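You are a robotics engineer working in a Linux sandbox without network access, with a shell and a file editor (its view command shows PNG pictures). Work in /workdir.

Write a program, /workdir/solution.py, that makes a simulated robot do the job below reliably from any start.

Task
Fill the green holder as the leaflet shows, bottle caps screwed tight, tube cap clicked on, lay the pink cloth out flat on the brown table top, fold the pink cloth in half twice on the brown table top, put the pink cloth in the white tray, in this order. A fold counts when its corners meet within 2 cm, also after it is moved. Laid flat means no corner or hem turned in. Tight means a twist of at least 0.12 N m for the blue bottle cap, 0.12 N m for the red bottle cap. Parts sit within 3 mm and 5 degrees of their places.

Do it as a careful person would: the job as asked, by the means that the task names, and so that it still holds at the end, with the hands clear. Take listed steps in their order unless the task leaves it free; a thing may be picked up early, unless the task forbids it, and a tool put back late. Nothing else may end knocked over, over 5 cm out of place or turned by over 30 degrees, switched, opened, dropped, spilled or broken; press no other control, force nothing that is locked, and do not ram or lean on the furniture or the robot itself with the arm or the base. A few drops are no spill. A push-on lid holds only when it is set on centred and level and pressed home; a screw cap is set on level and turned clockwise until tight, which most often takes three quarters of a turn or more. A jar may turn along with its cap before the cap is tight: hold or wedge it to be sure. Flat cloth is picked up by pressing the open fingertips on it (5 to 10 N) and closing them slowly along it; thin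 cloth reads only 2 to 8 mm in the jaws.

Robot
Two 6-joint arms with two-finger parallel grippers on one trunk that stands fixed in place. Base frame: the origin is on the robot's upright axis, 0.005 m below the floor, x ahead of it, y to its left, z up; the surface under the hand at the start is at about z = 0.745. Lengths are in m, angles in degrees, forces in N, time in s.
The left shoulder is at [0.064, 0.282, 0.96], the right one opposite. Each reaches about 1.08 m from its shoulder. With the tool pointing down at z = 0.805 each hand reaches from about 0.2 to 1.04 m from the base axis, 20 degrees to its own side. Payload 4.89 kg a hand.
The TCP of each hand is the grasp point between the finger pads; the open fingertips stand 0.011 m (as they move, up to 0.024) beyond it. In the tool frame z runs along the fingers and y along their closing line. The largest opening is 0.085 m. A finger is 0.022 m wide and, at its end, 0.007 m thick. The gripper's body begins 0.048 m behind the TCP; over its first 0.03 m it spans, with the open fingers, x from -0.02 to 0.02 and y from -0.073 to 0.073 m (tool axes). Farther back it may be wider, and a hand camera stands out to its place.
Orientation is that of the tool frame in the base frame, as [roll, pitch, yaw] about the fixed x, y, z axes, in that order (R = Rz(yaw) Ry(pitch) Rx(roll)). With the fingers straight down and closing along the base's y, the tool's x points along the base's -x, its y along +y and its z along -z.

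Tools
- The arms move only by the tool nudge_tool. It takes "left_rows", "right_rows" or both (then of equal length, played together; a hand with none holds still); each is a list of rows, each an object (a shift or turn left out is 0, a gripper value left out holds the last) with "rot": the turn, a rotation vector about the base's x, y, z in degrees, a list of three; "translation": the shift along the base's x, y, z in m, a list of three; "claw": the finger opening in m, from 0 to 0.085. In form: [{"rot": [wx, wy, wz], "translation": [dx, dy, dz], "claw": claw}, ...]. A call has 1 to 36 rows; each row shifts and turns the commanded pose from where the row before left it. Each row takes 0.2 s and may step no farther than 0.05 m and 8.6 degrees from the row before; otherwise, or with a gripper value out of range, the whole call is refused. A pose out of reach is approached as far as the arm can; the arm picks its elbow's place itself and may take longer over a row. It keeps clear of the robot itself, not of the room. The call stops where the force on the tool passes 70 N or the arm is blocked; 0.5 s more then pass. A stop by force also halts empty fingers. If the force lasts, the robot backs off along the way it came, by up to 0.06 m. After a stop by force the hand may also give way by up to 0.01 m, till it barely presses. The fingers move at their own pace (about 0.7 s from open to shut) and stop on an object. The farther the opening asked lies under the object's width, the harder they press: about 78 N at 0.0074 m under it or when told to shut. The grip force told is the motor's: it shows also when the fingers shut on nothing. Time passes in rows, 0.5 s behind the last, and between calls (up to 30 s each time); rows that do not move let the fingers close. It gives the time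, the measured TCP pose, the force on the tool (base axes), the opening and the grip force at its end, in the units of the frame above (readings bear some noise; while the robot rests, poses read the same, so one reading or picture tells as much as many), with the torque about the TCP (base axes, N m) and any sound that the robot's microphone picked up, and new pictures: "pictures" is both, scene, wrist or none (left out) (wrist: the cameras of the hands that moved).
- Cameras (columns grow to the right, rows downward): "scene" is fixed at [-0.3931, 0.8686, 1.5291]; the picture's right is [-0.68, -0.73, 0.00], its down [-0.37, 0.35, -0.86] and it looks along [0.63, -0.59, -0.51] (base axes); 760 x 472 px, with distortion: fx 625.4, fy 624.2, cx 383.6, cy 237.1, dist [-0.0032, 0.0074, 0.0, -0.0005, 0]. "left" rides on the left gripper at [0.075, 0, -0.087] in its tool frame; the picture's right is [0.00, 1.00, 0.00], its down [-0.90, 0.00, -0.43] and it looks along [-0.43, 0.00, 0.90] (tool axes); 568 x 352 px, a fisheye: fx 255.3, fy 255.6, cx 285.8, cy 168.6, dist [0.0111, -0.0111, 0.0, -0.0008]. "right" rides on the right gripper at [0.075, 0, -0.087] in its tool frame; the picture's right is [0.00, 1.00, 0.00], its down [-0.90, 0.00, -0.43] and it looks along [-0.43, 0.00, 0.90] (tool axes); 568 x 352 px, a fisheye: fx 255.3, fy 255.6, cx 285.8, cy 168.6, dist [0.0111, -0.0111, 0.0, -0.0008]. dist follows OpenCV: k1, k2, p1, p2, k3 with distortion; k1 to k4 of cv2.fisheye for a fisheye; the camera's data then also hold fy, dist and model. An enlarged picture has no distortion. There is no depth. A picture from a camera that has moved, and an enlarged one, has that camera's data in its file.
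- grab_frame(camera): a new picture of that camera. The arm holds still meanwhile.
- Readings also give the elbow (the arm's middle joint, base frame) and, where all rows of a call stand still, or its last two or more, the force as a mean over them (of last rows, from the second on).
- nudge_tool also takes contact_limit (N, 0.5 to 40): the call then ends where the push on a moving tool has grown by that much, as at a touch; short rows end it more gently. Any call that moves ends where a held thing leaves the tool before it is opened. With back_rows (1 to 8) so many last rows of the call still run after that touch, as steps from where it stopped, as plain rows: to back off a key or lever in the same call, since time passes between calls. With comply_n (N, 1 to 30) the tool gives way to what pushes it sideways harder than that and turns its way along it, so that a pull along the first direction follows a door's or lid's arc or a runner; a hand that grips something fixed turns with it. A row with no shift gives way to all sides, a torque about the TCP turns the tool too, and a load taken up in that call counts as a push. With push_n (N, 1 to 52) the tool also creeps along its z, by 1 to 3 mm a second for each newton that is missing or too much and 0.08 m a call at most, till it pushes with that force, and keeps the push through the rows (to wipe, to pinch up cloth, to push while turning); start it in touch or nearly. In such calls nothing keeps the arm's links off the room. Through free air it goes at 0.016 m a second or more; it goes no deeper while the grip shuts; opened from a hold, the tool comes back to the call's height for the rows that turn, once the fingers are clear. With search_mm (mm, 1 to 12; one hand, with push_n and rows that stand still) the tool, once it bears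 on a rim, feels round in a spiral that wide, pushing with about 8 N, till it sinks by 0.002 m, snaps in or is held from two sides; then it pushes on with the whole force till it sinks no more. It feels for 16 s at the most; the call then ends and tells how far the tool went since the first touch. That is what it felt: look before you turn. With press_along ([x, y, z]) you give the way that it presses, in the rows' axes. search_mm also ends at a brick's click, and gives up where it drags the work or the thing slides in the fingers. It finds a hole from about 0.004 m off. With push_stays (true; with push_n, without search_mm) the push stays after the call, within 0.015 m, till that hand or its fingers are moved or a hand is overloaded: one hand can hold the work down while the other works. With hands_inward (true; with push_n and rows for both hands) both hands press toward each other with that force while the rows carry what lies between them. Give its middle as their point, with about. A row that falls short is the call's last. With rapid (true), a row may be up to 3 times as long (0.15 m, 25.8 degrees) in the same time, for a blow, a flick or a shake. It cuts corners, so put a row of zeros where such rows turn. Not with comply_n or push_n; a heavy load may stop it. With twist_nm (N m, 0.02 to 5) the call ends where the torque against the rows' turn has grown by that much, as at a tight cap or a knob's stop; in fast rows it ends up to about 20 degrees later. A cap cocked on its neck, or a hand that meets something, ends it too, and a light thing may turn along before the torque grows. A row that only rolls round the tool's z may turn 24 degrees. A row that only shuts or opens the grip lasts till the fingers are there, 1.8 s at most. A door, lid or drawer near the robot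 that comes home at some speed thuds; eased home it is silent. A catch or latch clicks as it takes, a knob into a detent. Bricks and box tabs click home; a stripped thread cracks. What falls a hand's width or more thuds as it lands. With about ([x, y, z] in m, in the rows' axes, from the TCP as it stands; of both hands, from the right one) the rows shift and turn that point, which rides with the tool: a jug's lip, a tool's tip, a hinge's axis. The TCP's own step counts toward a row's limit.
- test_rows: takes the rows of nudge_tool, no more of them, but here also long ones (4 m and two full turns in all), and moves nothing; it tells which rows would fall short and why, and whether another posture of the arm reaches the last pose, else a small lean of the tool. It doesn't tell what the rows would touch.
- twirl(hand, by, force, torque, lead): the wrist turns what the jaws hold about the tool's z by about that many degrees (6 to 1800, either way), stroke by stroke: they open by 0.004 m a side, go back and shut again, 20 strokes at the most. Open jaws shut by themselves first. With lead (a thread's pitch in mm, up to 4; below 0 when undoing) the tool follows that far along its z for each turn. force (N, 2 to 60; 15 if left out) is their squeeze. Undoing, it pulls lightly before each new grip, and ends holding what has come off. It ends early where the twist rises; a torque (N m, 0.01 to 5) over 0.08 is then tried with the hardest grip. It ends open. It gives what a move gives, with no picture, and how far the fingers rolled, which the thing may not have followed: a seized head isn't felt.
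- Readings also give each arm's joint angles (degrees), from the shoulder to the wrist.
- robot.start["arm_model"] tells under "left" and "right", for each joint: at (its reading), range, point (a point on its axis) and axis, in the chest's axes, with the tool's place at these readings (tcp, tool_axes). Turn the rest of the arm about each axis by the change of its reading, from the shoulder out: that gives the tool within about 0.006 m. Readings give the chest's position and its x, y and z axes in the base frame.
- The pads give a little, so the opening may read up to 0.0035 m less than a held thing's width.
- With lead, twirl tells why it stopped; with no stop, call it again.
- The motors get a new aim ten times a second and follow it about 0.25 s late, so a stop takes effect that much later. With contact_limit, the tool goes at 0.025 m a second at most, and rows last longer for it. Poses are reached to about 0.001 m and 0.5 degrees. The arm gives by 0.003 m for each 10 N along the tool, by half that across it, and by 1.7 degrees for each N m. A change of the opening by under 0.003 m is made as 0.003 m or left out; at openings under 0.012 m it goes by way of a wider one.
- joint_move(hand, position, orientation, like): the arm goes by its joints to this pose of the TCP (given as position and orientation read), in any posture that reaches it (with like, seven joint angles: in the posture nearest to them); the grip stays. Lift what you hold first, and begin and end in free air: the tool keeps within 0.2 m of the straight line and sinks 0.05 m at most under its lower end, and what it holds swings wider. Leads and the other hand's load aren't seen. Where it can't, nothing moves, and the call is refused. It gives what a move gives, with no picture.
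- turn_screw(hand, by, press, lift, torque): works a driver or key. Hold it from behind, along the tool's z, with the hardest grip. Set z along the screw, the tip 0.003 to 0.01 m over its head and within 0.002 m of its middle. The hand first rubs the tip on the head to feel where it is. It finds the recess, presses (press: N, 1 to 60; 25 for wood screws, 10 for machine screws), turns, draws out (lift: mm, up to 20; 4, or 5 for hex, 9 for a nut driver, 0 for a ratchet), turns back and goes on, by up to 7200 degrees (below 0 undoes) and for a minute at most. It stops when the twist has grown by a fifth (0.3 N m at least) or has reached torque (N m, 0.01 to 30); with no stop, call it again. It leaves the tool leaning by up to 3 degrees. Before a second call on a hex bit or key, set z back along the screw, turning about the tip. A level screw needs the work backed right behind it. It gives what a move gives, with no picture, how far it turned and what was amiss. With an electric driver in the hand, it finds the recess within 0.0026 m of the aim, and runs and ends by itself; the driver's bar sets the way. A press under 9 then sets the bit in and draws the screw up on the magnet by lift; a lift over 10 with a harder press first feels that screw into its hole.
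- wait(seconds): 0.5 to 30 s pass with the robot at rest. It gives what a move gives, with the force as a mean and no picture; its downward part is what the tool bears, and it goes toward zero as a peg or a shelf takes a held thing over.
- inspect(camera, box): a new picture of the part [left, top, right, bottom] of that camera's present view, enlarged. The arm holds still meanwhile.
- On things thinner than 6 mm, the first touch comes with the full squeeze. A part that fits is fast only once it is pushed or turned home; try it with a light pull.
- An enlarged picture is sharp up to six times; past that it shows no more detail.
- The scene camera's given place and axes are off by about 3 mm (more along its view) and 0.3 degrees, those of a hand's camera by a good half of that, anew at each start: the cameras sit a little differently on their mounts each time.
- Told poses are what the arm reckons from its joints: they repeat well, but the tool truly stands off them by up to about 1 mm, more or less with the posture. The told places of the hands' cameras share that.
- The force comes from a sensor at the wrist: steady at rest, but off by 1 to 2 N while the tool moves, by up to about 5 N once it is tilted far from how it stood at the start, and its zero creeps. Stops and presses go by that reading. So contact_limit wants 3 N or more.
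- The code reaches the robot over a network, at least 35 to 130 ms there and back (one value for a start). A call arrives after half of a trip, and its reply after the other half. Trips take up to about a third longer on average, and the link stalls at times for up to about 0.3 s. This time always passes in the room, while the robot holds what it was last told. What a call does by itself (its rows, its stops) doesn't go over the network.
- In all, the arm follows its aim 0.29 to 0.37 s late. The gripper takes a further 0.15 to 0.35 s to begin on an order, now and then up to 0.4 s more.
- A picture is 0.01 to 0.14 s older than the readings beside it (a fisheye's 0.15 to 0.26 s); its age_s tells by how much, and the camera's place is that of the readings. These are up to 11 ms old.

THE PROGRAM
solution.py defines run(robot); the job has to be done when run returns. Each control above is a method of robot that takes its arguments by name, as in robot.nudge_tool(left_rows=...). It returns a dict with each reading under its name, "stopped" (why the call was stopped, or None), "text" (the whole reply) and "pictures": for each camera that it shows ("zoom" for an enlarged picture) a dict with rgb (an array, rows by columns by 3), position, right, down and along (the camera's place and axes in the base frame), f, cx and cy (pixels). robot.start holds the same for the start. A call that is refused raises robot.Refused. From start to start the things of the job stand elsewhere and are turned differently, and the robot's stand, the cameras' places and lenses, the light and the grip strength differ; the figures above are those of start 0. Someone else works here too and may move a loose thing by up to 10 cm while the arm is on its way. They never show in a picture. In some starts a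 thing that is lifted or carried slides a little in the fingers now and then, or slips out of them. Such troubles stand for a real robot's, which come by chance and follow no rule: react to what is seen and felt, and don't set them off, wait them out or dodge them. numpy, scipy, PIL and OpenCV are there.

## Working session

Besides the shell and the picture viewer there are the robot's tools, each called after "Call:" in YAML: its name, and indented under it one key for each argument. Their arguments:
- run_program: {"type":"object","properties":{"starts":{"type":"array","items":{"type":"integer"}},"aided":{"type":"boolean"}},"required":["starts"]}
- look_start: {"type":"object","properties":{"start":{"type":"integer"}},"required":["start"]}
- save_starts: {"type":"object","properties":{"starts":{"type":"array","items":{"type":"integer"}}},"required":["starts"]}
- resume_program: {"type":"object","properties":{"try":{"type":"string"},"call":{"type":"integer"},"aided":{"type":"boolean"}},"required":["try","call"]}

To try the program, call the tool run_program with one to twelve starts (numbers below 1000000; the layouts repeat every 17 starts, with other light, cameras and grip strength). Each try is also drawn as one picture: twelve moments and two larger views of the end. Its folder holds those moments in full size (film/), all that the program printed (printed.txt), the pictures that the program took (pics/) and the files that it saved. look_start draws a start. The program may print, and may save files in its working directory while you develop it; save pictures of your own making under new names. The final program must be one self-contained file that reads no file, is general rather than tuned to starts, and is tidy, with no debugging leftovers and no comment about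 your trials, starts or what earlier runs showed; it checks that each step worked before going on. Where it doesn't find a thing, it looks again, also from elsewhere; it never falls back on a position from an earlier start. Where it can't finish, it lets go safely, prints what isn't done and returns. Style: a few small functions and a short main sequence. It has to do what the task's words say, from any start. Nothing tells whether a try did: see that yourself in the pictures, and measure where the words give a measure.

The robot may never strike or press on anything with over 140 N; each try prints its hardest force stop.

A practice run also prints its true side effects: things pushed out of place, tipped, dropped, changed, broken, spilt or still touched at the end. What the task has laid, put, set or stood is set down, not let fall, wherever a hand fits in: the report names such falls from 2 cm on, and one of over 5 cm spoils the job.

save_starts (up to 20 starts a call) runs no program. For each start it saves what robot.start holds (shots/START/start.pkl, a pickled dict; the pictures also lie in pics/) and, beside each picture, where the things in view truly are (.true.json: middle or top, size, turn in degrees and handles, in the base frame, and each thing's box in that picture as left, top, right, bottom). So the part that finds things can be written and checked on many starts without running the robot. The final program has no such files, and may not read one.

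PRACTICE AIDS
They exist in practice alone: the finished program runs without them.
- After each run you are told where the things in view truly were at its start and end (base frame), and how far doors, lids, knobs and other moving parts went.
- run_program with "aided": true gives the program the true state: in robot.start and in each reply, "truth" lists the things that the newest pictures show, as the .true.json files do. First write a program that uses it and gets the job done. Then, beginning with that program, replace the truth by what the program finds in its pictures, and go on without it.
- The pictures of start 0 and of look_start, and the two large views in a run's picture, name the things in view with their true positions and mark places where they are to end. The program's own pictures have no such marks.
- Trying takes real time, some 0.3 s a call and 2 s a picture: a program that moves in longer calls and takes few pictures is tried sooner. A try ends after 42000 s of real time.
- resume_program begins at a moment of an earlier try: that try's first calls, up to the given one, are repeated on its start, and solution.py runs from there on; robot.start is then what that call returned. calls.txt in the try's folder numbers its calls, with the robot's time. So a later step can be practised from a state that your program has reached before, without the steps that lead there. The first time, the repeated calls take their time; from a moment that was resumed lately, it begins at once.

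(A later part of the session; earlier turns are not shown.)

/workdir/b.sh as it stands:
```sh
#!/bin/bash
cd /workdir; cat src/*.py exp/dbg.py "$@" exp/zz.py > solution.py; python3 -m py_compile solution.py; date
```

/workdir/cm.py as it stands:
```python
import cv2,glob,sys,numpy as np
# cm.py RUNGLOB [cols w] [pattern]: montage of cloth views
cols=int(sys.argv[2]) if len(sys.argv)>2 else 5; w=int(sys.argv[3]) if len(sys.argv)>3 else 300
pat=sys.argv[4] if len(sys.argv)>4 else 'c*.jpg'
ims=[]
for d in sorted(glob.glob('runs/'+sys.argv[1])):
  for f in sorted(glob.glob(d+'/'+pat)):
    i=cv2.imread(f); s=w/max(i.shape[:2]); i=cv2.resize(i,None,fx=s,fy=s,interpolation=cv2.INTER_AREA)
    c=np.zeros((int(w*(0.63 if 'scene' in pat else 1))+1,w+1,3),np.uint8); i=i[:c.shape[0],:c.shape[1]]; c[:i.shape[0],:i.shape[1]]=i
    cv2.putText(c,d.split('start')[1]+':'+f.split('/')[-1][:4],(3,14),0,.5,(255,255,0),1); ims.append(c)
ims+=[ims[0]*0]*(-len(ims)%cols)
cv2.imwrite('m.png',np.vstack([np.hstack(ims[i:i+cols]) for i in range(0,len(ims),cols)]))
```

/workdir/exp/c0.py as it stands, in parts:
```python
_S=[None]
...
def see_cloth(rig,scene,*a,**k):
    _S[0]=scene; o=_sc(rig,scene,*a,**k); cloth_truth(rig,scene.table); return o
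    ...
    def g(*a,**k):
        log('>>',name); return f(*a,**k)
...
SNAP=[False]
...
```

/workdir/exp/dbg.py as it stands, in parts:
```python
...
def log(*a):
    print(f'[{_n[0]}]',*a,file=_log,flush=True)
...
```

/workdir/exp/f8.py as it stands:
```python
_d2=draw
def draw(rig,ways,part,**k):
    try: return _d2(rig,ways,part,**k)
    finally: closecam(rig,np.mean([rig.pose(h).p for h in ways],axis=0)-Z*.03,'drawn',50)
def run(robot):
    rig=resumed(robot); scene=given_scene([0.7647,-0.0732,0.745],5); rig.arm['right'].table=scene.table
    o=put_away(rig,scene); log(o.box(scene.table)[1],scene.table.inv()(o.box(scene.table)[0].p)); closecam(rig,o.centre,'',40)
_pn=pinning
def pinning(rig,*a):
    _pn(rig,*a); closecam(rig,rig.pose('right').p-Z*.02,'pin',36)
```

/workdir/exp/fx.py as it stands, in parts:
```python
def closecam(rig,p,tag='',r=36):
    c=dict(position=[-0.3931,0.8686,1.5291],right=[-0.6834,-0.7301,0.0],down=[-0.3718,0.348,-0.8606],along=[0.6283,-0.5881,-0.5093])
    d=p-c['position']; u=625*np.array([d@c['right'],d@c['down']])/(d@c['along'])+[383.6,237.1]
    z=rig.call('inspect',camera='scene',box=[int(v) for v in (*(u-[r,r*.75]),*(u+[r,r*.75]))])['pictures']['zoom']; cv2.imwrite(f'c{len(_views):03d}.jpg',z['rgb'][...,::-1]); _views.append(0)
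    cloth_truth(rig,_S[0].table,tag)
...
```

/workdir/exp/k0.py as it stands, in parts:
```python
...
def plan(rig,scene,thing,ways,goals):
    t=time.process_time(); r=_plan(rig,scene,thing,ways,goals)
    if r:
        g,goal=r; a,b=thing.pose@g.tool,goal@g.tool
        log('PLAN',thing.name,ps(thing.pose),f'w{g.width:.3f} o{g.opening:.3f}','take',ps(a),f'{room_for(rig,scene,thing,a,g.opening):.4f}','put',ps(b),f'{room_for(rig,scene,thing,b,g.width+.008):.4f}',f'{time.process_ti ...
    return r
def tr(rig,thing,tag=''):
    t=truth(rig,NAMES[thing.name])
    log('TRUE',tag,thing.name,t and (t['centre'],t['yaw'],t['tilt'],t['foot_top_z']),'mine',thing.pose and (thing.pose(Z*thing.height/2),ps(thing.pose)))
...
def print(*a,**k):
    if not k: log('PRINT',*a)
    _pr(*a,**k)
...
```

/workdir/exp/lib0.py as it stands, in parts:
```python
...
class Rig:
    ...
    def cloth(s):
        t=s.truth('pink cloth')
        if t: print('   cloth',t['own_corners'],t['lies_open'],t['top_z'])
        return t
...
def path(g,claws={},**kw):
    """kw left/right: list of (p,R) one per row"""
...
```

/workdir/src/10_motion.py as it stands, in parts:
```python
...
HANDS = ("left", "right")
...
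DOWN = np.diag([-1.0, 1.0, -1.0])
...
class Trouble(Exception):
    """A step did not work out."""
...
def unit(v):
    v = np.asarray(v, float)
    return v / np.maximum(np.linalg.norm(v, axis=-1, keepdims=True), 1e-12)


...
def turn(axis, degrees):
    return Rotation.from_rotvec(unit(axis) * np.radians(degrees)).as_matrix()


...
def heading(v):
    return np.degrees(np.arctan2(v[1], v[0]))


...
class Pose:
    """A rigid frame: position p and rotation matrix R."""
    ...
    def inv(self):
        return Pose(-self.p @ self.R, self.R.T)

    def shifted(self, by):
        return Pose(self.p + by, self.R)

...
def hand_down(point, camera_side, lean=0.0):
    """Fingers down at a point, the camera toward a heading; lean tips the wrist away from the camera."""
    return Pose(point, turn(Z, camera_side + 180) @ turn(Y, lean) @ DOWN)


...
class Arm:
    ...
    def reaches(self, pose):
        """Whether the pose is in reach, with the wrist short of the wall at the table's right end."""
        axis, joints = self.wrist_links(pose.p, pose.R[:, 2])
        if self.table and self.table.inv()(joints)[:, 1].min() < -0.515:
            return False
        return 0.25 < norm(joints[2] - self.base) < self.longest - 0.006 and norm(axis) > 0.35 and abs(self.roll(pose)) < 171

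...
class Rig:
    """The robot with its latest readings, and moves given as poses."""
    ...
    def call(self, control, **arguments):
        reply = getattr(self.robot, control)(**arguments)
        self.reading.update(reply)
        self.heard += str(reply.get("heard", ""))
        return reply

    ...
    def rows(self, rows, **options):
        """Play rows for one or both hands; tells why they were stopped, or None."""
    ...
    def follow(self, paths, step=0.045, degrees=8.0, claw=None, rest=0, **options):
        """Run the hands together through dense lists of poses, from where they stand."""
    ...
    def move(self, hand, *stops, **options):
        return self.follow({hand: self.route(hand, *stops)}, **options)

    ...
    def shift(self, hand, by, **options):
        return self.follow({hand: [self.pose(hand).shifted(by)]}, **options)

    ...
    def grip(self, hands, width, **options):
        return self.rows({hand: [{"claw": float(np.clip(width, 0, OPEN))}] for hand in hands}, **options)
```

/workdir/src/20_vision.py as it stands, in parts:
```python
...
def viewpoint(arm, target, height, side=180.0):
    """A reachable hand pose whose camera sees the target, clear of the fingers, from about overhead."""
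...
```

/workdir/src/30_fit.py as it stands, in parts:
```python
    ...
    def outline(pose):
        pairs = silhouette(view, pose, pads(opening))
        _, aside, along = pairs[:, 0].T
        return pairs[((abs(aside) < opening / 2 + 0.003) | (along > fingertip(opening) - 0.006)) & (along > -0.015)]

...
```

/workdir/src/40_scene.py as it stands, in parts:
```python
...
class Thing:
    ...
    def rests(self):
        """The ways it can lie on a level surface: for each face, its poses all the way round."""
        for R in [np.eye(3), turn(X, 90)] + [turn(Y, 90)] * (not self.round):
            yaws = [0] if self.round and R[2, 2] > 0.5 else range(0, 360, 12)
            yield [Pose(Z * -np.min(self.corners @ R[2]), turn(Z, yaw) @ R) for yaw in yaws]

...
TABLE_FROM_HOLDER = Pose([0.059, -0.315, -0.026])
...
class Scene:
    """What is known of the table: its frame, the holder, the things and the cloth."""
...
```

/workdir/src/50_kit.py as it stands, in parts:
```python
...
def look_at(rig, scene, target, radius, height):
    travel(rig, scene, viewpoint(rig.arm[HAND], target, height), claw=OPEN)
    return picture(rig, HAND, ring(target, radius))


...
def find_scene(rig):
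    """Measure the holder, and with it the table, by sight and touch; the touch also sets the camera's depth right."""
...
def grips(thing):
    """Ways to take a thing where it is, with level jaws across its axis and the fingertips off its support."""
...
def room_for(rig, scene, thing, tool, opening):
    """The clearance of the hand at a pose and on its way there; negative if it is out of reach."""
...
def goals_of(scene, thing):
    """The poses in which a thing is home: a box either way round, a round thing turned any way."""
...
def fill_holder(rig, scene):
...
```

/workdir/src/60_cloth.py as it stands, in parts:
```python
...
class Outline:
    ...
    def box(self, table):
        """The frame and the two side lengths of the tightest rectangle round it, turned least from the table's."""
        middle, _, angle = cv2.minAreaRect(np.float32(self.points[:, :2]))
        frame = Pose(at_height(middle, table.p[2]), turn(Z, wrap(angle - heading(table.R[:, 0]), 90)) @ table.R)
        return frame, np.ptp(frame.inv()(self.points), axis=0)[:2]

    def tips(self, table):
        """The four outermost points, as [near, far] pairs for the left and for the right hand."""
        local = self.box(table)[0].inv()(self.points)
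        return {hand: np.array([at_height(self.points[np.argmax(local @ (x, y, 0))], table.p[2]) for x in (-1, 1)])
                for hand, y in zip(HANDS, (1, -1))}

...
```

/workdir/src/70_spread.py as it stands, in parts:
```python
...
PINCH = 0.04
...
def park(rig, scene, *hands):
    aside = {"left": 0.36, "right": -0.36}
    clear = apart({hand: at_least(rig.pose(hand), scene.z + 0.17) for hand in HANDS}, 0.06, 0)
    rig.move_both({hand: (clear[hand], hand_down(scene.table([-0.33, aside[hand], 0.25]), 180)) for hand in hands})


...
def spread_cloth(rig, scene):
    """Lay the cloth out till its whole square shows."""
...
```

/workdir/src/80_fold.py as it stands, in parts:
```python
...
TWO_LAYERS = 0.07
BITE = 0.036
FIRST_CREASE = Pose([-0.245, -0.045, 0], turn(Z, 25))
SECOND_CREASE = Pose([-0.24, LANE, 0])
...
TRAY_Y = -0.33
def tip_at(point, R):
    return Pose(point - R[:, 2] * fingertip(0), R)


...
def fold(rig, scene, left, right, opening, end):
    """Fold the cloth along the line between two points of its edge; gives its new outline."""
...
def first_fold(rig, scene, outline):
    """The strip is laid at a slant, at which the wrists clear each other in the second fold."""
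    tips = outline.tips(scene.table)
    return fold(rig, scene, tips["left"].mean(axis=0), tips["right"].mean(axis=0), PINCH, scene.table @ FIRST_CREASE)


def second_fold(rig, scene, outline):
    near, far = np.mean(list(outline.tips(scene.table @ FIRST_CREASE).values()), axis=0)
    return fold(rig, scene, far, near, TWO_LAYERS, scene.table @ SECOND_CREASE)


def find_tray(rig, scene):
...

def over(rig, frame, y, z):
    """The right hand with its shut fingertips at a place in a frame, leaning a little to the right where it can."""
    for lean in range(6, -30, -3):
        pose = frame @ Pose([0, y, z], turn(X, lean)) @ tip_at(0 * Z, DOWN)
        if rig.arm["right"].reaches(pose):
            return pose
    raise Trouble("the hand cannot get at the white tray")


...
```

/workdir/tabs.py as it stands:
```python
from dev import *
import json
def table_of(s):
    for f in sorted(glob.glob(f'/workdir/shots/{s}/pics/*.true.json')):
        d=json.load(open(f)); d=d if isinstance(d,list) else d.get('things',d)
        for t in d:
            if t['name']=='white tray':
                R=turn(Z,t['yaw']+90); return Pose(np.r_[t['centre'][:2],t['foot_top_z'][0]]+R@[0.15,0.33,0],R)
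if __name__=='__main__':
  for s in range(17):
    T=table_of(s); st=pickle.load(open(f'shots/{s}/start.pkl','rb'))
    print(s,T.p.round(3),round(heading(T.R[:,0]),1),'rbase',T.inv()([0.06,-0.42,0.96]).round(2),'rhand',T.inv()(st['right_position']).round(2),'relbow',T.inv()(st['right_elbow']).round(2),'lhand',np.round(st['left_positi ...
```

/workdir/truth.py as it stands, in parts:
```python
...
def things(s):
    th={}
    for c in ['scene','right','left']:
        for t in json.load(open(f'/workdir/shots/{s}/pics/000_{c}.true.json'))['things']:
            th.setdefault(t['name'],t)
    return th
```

View /workdir/m.png

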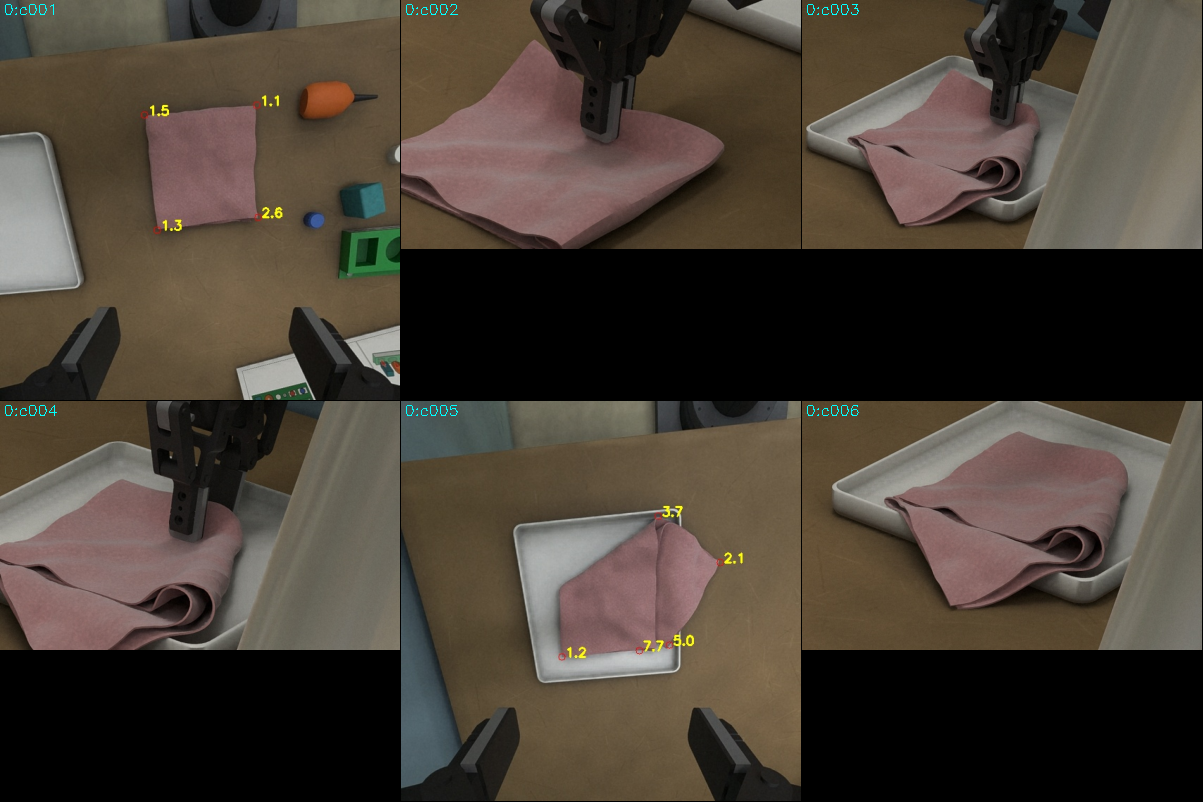

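```bash
cd /workdir && for r in 034 035 037 038 039 041 042; do echo == $r; grep -E "CLOTH|PINCH| W |TP|touch" runs/${r}_start0/log.txt | cut -c1-150; done
```

```text
== 034
[5] TP 0.07 7 0 5 w 0.0041 9.3 9.5
[6] CLOTH  [[-0.159, 0.071, 0.001], [-0.161, 0.073, 0.006], [-0.156, -0.15, 0.006], [-0.158, -0.152, 0.007]] 0.39 0.804
[13] TP 0.04 7 0 10 w 0.0023 77.5 4.3
[14] CLOTH  [[-0.159, 0.088, 0.001], [-0.16, 0.091, 0.006], [-0.161, -0.156, 0.033], [-0.183, -0.168, 0.007]] 0.4 0.81
[21] TP 0.04 35 0 3 w 0.0032 77.5 4.4
[22] CLOTH  [[-0.166, 0.076, 0.002], [-0.167, 0.079, 0.009], [-0.154, -0.156, 0.001], [-0.172, -0.175, 0.008]] 0.4 0.778
[29] TP 0.07 20 0 5 w 0.0043 10.5 9.1
[30] CLOTH  [[-0.149, 0.05, 0.002], [-0.153, 0.051, 0.005], [-0.142, -0.113, 0.001], [-0.156, -0.132, 0.009]] 0.33 0.803
[37] TP 0.04 3 0 3 w 0.002 77.4 4.4
[38] CLOTH  [[-0.147, 0.067, 0.002], [-0.151, 0.069, 0.005], [-0.157, -0.133, 0.049], [-0.152, -0.137, 0.009]] 0.36 0.814
== 035
[2] CLOTH  [[-0.159, 0.108, 0.001], [-0.161, 0.11, 0.006], [-0.159, -0.184, 0.006], [-0.16, -0.186, 0.007]] 0.5 0.764
[6] PINCH [('right', 0.0032, 27.4, 0.6, 13, 0)]
[8] CLOTH drawn [[-0.111, 0.12, 0.027], [-0.13, 0.134, 0.023], [-0.118, 0.089, 0.026], [-0.15, 0.096, 0.008]] 0.1 0.928
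[10] CLOTH drawn [[-0.112, 0.064, 0.001], [-0.12, 0.066, 0.005], [-0.12, 0.051, 0.001], [-0.152, 0.08, 0.001]] 0.26 0.781
[14] CLOTH  [[-0.112, 0.064, 0.001], [-0.12, 0.067, 0.005], [-0.12, 0.051, 0.001], [-0.152, 0.081, 0.001]] 0.27 0.773
[20] PINCH [('right', 0.0052, 77.7, 0.6, 3, 0)]
[22] CLOTH drawn [[-0.072, -0.297, 0.007], [-0.081, -0.293, 0.012], [-0.083, -0.295, 0.005], [-0.108, -0.278, 0.01]] 0.15 0.798
[24] CLOTH drawn [[-0.072, -0.297, 0.007], [-0.081, -0.293, 0.012], [-0.082, -0.295, 0.005], [-0.108, -0.277, 0.01]] 0.15 0.796
[28] CLOTH  [[-0.069, -0.297, 0.007], [-0.077, -0.292, 0.012], [-0.081, -0.295, 0.005], [-0.108, -0.276, 0.005]] 0.17 0.791
== 037
[3] CLOTH  [[-0.324, 0.123, 0.006], [-0.03, 0.118, 0.001], [-0.04, -0.177, 0.001], [-0.333, -0.169, 0.001]] 0.97 0.752
[7] PINCH [('left', 0.002, 77.4, 0.9, 60, 0), ('right', 0.002, 77.9, 0.8, -88, 0)]
[9] CLOTH drawn [[-0.173, 0.173, 0.017], [-0.166, 0.181, 0.026], [0.014, -0.05, 0.022], [0.012, -0.049, 0.02]] 0.13 0.91
[11] CLOTH drawn [[-0.213, 0.144, 0.001], [-0.216, 0.144, 0.006], [-0.034, -0.086, 0.005], [-0.034, -0.089, 0.006]] 0.49 0.767
[16] CLOTH  [[-0.213, 0.144, 0.001], [-0.216, 0.144, 0.005], [-0.034, -0.086, 0.006], [-0.034, -0.089, 0.007]] 0.5 0.765
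[16] PINCH []
    hands = touch_down(rig, scene, ways, opening)
  File "solution.py", line 1204, in touch_down
== 038
[3] CLOTH  [[-0.192, 0.144, 0.001], [-0.194, 0.146, 0.006], [-0.07, -0.121, 0.006], [-0.071, -0.123, 0.006]] 0.5 0.765
[3] PINCH []
    hands = touch_down(rig, scene, ways, opening)
  File "solution.py", line 1204, in touch_down
== 039
== 041
[2] CLOTH  [[-0.124, 0.055, 0.002], [-0.134, 0.051, 0.001], [-0.122, 0.057, 0.011], [-0.119, 0.049, 0.013]] 0.25 0.768
[8] CLOTH start [[-0.124, 0.055, 0.002], [-0.134, 0.051, 0.001], [-0.122, 0.057, 0.011], [-0.119, 0.049, 0.013]] 0.25 0.768
[10] CLOTH under [[-0.124, 0.055, 0.002], [-0.134, 0.051, 0.001], [-0.122, 0.057, 0.012], [-0.118, 0.049, 0.013]] 0.25 0.773
[11] W 0.0032 16.0
[12] CLOTH shut [[-0.122, 0.056, 0.002], [-0.132, 0.052, 0.001], [-0.121, 0.057, 0.009], [-0.116, 0.048, 0.012]] 0.24 0.778
[14] CLOTH hang [[-0.012, -0.246, 0.024], [-0.045, -0.249, 0.02], [0.015, -0.244, 0.043], [0.014, -0.251, 0.032]] 0.12 0.911
[16] CLOTH laid [[-0.054, -0.258, 0.005], [-0.106, -0.28, 0.005], [-0.075, -0.248, 0.006], [-0.065, -0.255, 0.012]] 0.22 0.78
[20] CLOTH  [[-0.054, -0.256, 0.007], [-0.105, -0.28, 0.005], [-0.073, -0.246, 0.005], [-0.063, -0.254, 0.013]] 0.23 0.777
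== 042
[2] CLOTH  [[-0.124, 0.055, 0.002], [-0.134, 0.051, 0.001], [-0.122, 0.057, 0.011], [-0.119, 0.049, 0.013]] 0.25 0.768
[7] touch [ 0.0001  0.0001 -0.0024] [-0.1  0.5  1.6]
[9] CLOTH under [[-0.124, 0.055, 0.002], [-0.134, 0.051, 0.001], [-0.122, 0.057, 0.012], [-0.119, 0.05, 0.013]] 0.25 0.773
[10] W 0.0032 15.6
[11] CLOTH shut [[-0.124, 0.055, 0.002], [-0.134, 0.051, 0.001], [-0.122, 0.057, 0.012], [-0.118, 0.049, 0.013]] 0.24 0.79
[13] CLOTH rim [[-0.086, -0.162, 0.001], [-0.095, -0.165, 0.001], [-0.084, -0.163, 0.008], [-0.077, -0.17, 0.01]] 0.23 0.814
[15] CLOTH laid [[-0.086, -0.218, 0.026], [-0.095, -0.218, 0.024], [-0.081, -0.222, 0.027], [-0.075, -0.229, 0.024]] 0.21 0.807
[19] CLOTH  [[-0.086, -0.219, 0.026], [-0.095, -0.219, 0.024], [-0.081, -0.224, 0.027], [-0.075, -0.231, 0.025]] 0.24 0.795
[20] CLOTH  [[-0.086, -0.219, 0.026], [-0.095, -0.219, 0.024], [-0.081, -0.224, 0.027], [-0.075, -0.231, 0.025]] 0.24 0.794
```

```bash
cd /workdir && python3 - <<'E'
p='src/80_fold.py'; s=open(p).read()
s=s[:s.index('def over(')]+'''def scooping(rig, frame, y, z):
    """The right hand with its shut fingertips at a place in a frame, laid back toward the right as far as it can be."""
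    for lean in range(SCOOP_LEAN, -30, -3):
        pose = frame @ Pose([0, y, z], turn(X, lean)) @ tip_at(0 * Z, DOWN)
        if rig.arm["right"].reaches(pose):
            return pose
    raise Trouble("the hand cannot get at the white tray")


def scoop(rig, scene, outline):
    """Slide one finger under the stack's right side and shut the jaws on all four layers."""
    frame, sides = outline.box(scene.table)
    y = -sides[1] / 2 - 0.002
    rig.move("right", scooping(rig, frame, y, 0.12), scooping(rig, frame, y, 0.033), claw=PINCH)
    rig.shift("right", -Z * 0.02, step=0.003, contact_limit=3)
    rig.follow({"right": [rig.pose("right").shifted(frame.R @ (0, by, 0.0005)) for by in (0, 0.05)]}, step=0.006)
    rig.rows({"right": [{"claw": PINCH * share} for share in (2 / 3, 1 / 3, 0)] + [{}] * 3})
    return scooping(rig, frame, y + 0.03, 0.04)


def put_away(rig, scene):
    """Draw the folded cloth over the tray's rim and let it down inside."""
    park(rig, scene, "left")
    tray = find_tray(rig, scene)
    lifted = scoop(rig, scene, see_cloth(rig, scene, "right"))
    way = [lifted] + [scooping(rig, tray, y, z) for y, z in ((0.13, 0.042), (0.06, 0.042), (0.01, 0.038), (-0.02, 0.03))]
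    draw(rig, {"right": way}, slice(None), step=0.014, degrees=4)
    rig.grip(["right"], 0.03)
    rig.shift("right", -rig.pose("right").R[:, 2] * 0.02 + Z * 0.05, step=0.01)
    return see_cloth(rig, scene, "right", y=TRAY_Y)
'''
s=s.replace("BITE = 0.036\n","SCOOP_LEAN = 48\n")
open(p,'w').write(s)
s=open('exp/f8.py').read(); s=s[:s.index('_pn=')]+'''_g=Rig.grip
def _g2(self,*a,**k):
    _g(self,*a,**k); closecam(self,self.pose('right').p-Z*.03,'grip',40)
Rig.grip=_g2
'''; open('exp/f8.py','w').write(s)
E
./b.sh exp/k0.py exp/c0.py exp/res.py exp/fx.py exp/f8.py
```

```text
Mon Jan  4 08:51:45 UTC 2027
```

Call:
resume_program:
  try: "runs/040_start0"
  call: 180
  aided: true

```text
start 0: the program ran to its end; ended at 282 s after 18 calls; force stops 0; side effects: none; picture: runs/046_start0/film.png
truly, at the start (base frame, m): cleaner dropper bottle middle [0.561, 0.352, 0.786], turned 115.0 degrees; anti-static dropper bottle middle [0.578, 0.288, 0.786], turned 144.0 degrees; yellow dusting brush middle [0.502, 0.246, 0.752], turned 94.0 degrees; purple swab tube middle [0.445, 0.389, 0.781], turned -179.0 degrees; orange dust blower middle [0.478, 0.055, 0.791], turned 39.0 degrees; teal polishing block middle [0.612, 0.113, 0.771], turned -70.0 degrees; blue bottle cap middle [0.64, 0.057, 0.757], turned 42.0 degrees; red bottle cap middle [0.622, 0.224, 0.757], turned -147.0 degrees; white tube cap middle [0.551, 0.164, 0.753], turned -112.0 degrees; pink cloth middle [0.674, -0.115, 0.762], its own corners [[0.675, -0.05, 0.746], [0.745, -0.127, 0.746], [0.755, -0.22, 0.746], [0.593, -0.125, 0.746]], 31% lying open; brown table top top [0.764, -0.073, 0.745], turned -85.0 degrees; tray top [0.644, -0.415, 0.749], turned -85.0 degrees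; white tray middle [0.644, -0.415, 0.755], turned -85.0 degrees; wiping kit leaflet middle [0.933, 0.184, 0.878], turned -72.0 degrees
truly, at the end (base frame, m): cleaner dropper bottle middle [0.561, 0.352, 0.786], turned 115.0 degrees; anti-static dropper bottle middle [0.578, 0.288, 0.786], turned 144.0 degrees; yellow dusting brush middle [0.502, 0.246, 0.752], turned 94.0 degrees; purple swab tube middle [0.445, 0.389, 0.781], turned -179.0 degrees; orange dust blower middle [0.489, 0.067, 0.764], turned 4.0 degrees; teal polishing block middle [0.612, 0.113, 0.771], turned -70.0 degrees; blue bottle cap middle [0.64, 0.057, 0.757], turned 42.0 degrees; red bottle cap middle [0.622, 0.224, 0.757], turned -147.0 degrees; white tube cap middle [0.551, 0.164, 0.753], turned -112.0 degrees; pink cloth middle [0.647, -0.407, 0.758], its own corners [[0.708, -0.333, 0.753], [0.699, -0.333, 0.75], [0.709, -0.332, 0.761], [0.717, -0.34, 0.762]], 25% lying open; brown table top top [0.764, -0.073, 0.745], turned -85.0 degrees; tray top [0.644, -0.415, 0.749], turned -85.0 degrees; white tray middle [0.644, -0.415, 0.755], turned -85.0 degrees
```

```bash
cd /workdir && cut -c1-200 runs/046_start0/log.txt | tail -n +5; python3 cm.py '046*' 3 400
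```

```text
[5] CLOTH  [[-0.124, 0.055, 0.002], [-0.134, 0.051, 0.001], [-0.122, 0.057, 0.011], [-0.119, 0.049, 0.013]] 0.25 0.768
[6]     t=258.2 w=12 nudge  r:[0.5807, -0.2003, 0.7943] [132.0, 0.1, -175.3] F[-0.6, -0.7, 0.1] T[-0.01, -0.11, -0.05] w0.04 g0.1 
[7]     t=260.3 w=13 nudge {'contact_limit': 3} r:[0.5805, -0.2005, 0.7798] [132.1, 0.1, -175.4] F[-1.4, 0.5, 1.3] T[0.02, -0.14, -0.08] w0.04 g0.0 ["stopped in row 7 (right hand): the force on the to
[8]     t=262.9 w=20 nudge  r:[0.5756, -0.1501, 0.7799] [132.1, 0.1, -175.4] F[-0.9, -1.4, 0.2] T[0.04, -0.16, -0.08] w0.04 g0.3 
[9]     t=271.2 w=58 nudge  r:[0.5756, -0.1501, 0.7799] [132.1, 0.2, -175.3] F[-0.8, -1.1, 0.1] T[0.0, -0.16, -0.05] w0.0041 g77.4 
[10]     t=276.6 w=100 nudge  r:[0.6476, -0.4416, 0.7977] [158.8, -0.3, -174.9] F[-0.3, -0.2, 1.1] T[0.06, -0.07, 0.01] w0.0035 g77.3 
[11] CLOTH drawn [[-0.079, -0.254, 0.008], [-0.088, -0.253, 0.005], [-0.078, -0.253, 0.017], [-0.071, -0.262, 0.017]] 0.21 0.816
[12]     t=278.0 w=110 nudge  r:[0.6476, -0.4416, 0.7976] [158.9, -0.3, -174.9] F[-0.7, -0.3, 1.1] T[-0.05, -0.13, -0.02] w0.0296 g0.1 
[13] CLOTH grip [[-0.079, -0.254, 0.008], [-0.088, -0.253, 0.005], [-0.077, -0.253, 0.016], [-0.071, -0.262, 0.017]] 0.23 0.809
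[14]     t=280.3 w=119 nudge  r:[0.6479, -0.4484, 0.8659] [158.9, -0.3, -174.9] F[0.0, 0.0, -0.3] T[0.0, -0.05, -0.01] w0.0296 g0.1 
[15]     t=282.1 w=121 nudge  r:[0.6956, -0.4159, 1.0289] [179.8, -8.3, 179.8] F[0.5, -0.3, -0.8] T[0.03, 0.08, -0.01] w0.0853 g0.0 
[16] OUTLINE v 4 area 0.258 edges [] [([-0.221, -0.243], 89, 2.2, [154, 145]), ([-0.066, -0.399], 90, 2.1, [140, 148]), ([-0.216, -0.399], 104, 1.7, [149, 154]), ([-0.077, -0.248], 119, 1.5, [141, 23]
[16] CLOTH  [[-0.079, -0.254, 0.008], [-0.088, -0.253, 0.005], [-0.078, -0.253, 0.016], [-0.071, -0.262, 0.017]] 0.25 0.784
[16] [0.1566 0.1582] [-0.1448 -0.3222  0.    ]
[17] CLOTH  [[-0.079, -0.254, 0.008], [-0.088, -0.253, 0.005], [-0.078, -0.253, 0.016], [-0.071, -0.262, 0.017]] 0.25 0.784
```

View /workdir/m.png

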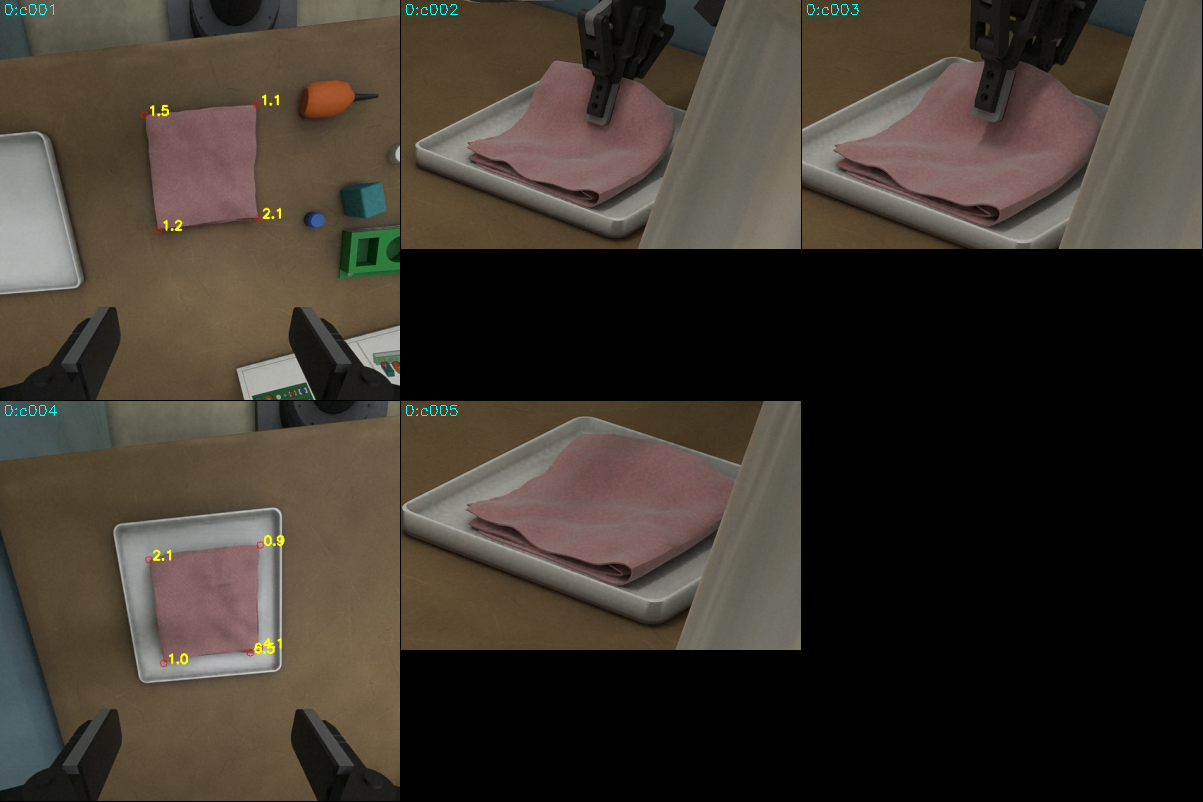

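```bash
cd /workdir && python3 - <<'E'
p='src/80_fold.py'; s=open(p).read()
s=s.replace('''    return fold(rig, scene, tips["left"].mean(axis=0), tips["right"].mean(axis=0), PINCH, scene.table @ FIRST_CREASE)
''','''    left, right = (tips[hand].mean(axis=0) - scene.table.R[:, 0] * 0.001 for hand in HANDS)
    return fold(rig, scene, left, right, PINCH, scene.table @ FIRST_CREASE)
''')
s=s.replace('''    near, far = np.mean(list(outline.tips(scene.table @ FIRST_CREASE).values()), axis=0)
''','''    """The half that comes to lie below gets a little more, as it has the longer way round the crease."""
    left, right = outline.tips(scene.table @ FIRST_CREASE).values()
    near, far = (left + right) / 2 + unit(right - left) * 0.004
''')
open(p,'w').write(s)
E
cat > exp/g1.py <<'E'
ROUNDS=7
def run(robot):
    rig=Rig(robot)
    scene=find_scene(rig); log('TABLE',scene.table.p.round(5).tolist(),heading(scene.table.R[:,0])); _S[0]=scene
    try: fill_holder(rig,scene)
    except Trouble as t: print('FAILED',t)
    look_at(rig,scene,scene.holder.p,.15,.26); rig.call('grab_frame',camera='left')
    for th in scene.things.values(): tr(rig,th,'end')
    log('KIT DONE',rig.reading['time'],'mount',rig.mount['left'].p.round(5).tolist()); scene.cloth=scene.cloth[:0]; SNAP[0]=True
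    o=spread_cloth(rig,scene); log('FLAT',rig.reading['time'])
    for f in (first_fold,second_fold,lambda r,s,o: put_away(r,s)):
        o=f(rig,scene,o); log('STEP',f.__name__,rig.reading['time'],o.box(scene.table)[1],round(o.open,3))
E
./b.sh exp/k0.py exp/c0.py exp/g1.py; cat > /tmp/a.py <<'E'
import sys,time; sys.path.insert(0,'/workdir')
from tabs import *
rig=Rig(FakeRobot); T=table_of(0); sc=Scene(T@TABLE_FROM_HOLDER.inv()); rig.arm['right'].table=T
th=sc.things['brush']; th.pose=Pose(T([-.24,.34,0]))@list(th.rests())[1][0]
for n,p in (('blower',[-.27,.15,0]),('tube',[-.28,.48,0]),('block',[-.14,.2,0])): sc.things[n].pose=Pose(T(p))
t=time.time(); g,goal=plan(rig,sc,th,list(grips(th)),goals_of(sc,th)); print(time.time()-t,(goal@g.tool).R[:,2],room_for(rig,sc,th,goal@g.tool,.024))
for s in range(17):
    T=table_of(s); rig.arm['right'].table=T; a=rig.arm['right']; tray=T@Pose([-.15,-.33,0])
    print(s,[round(np.degrees(np.arccos(-scooping(rig,f,y,z).R[2,2]))) for f,y,z in((T@Pose([-.19,-.01,0]),-.08,.12),(tray,.13,.04),(tray,-.02,.03))],a.reaches(hand_down(T([-.33,-.36,.25]),180)),T.inv()(viewpoint(a,tray.p,.38).p).round(2))
E
python3 /tmp/a.py
```

```text
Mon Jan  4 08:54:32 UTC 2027
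0.26894283294677734 [ 0.8138  0.2962 -0.5   ] 0.011923380353780138
0 [48, 48, 18] True [-0.09 -0.34  0.28]
1 [48, 48, 12] True [-0.09 -0.33  0.28]
2 [48, 48, 12] True [-0.09 -0.33  0.28]
3 [48, 48, 15] True [-0.09 -0.34  0.28]
4 [48, 48, 9] True [-0.09 -0.33  0.28]
5 [48, 48, 12] True [-0.09 -0.33  0.28]
6 [48, 48, 9] True [-0.09 -0.32  0.28]
7 [48, 48, 15] True [-0.09 -0.33  0.28]
8 [48, 48, 12] True [-0.1  -0.33  0.29]
9 [48, 48, 15] True [-0.09 -0.32  0.28]
10 [48, 48, 15] True [-0.09 -0.33  0.28]
11 [48, 48, 15] True [-0.09 -0.33  0.28]
12 [48, 48, 15] True [-0.09 -0.33  0.28]
13 [48, 48, 15] True [-0.09 -0.33  0.28]
14 [48, 48, 12] True [-0.09 -0.34  0.28]
15 [48, 45, 9] True [-0.09 -0.33  0.28]
16 [48, 48, 12] True [-0.09 -0.33  0.28]
```

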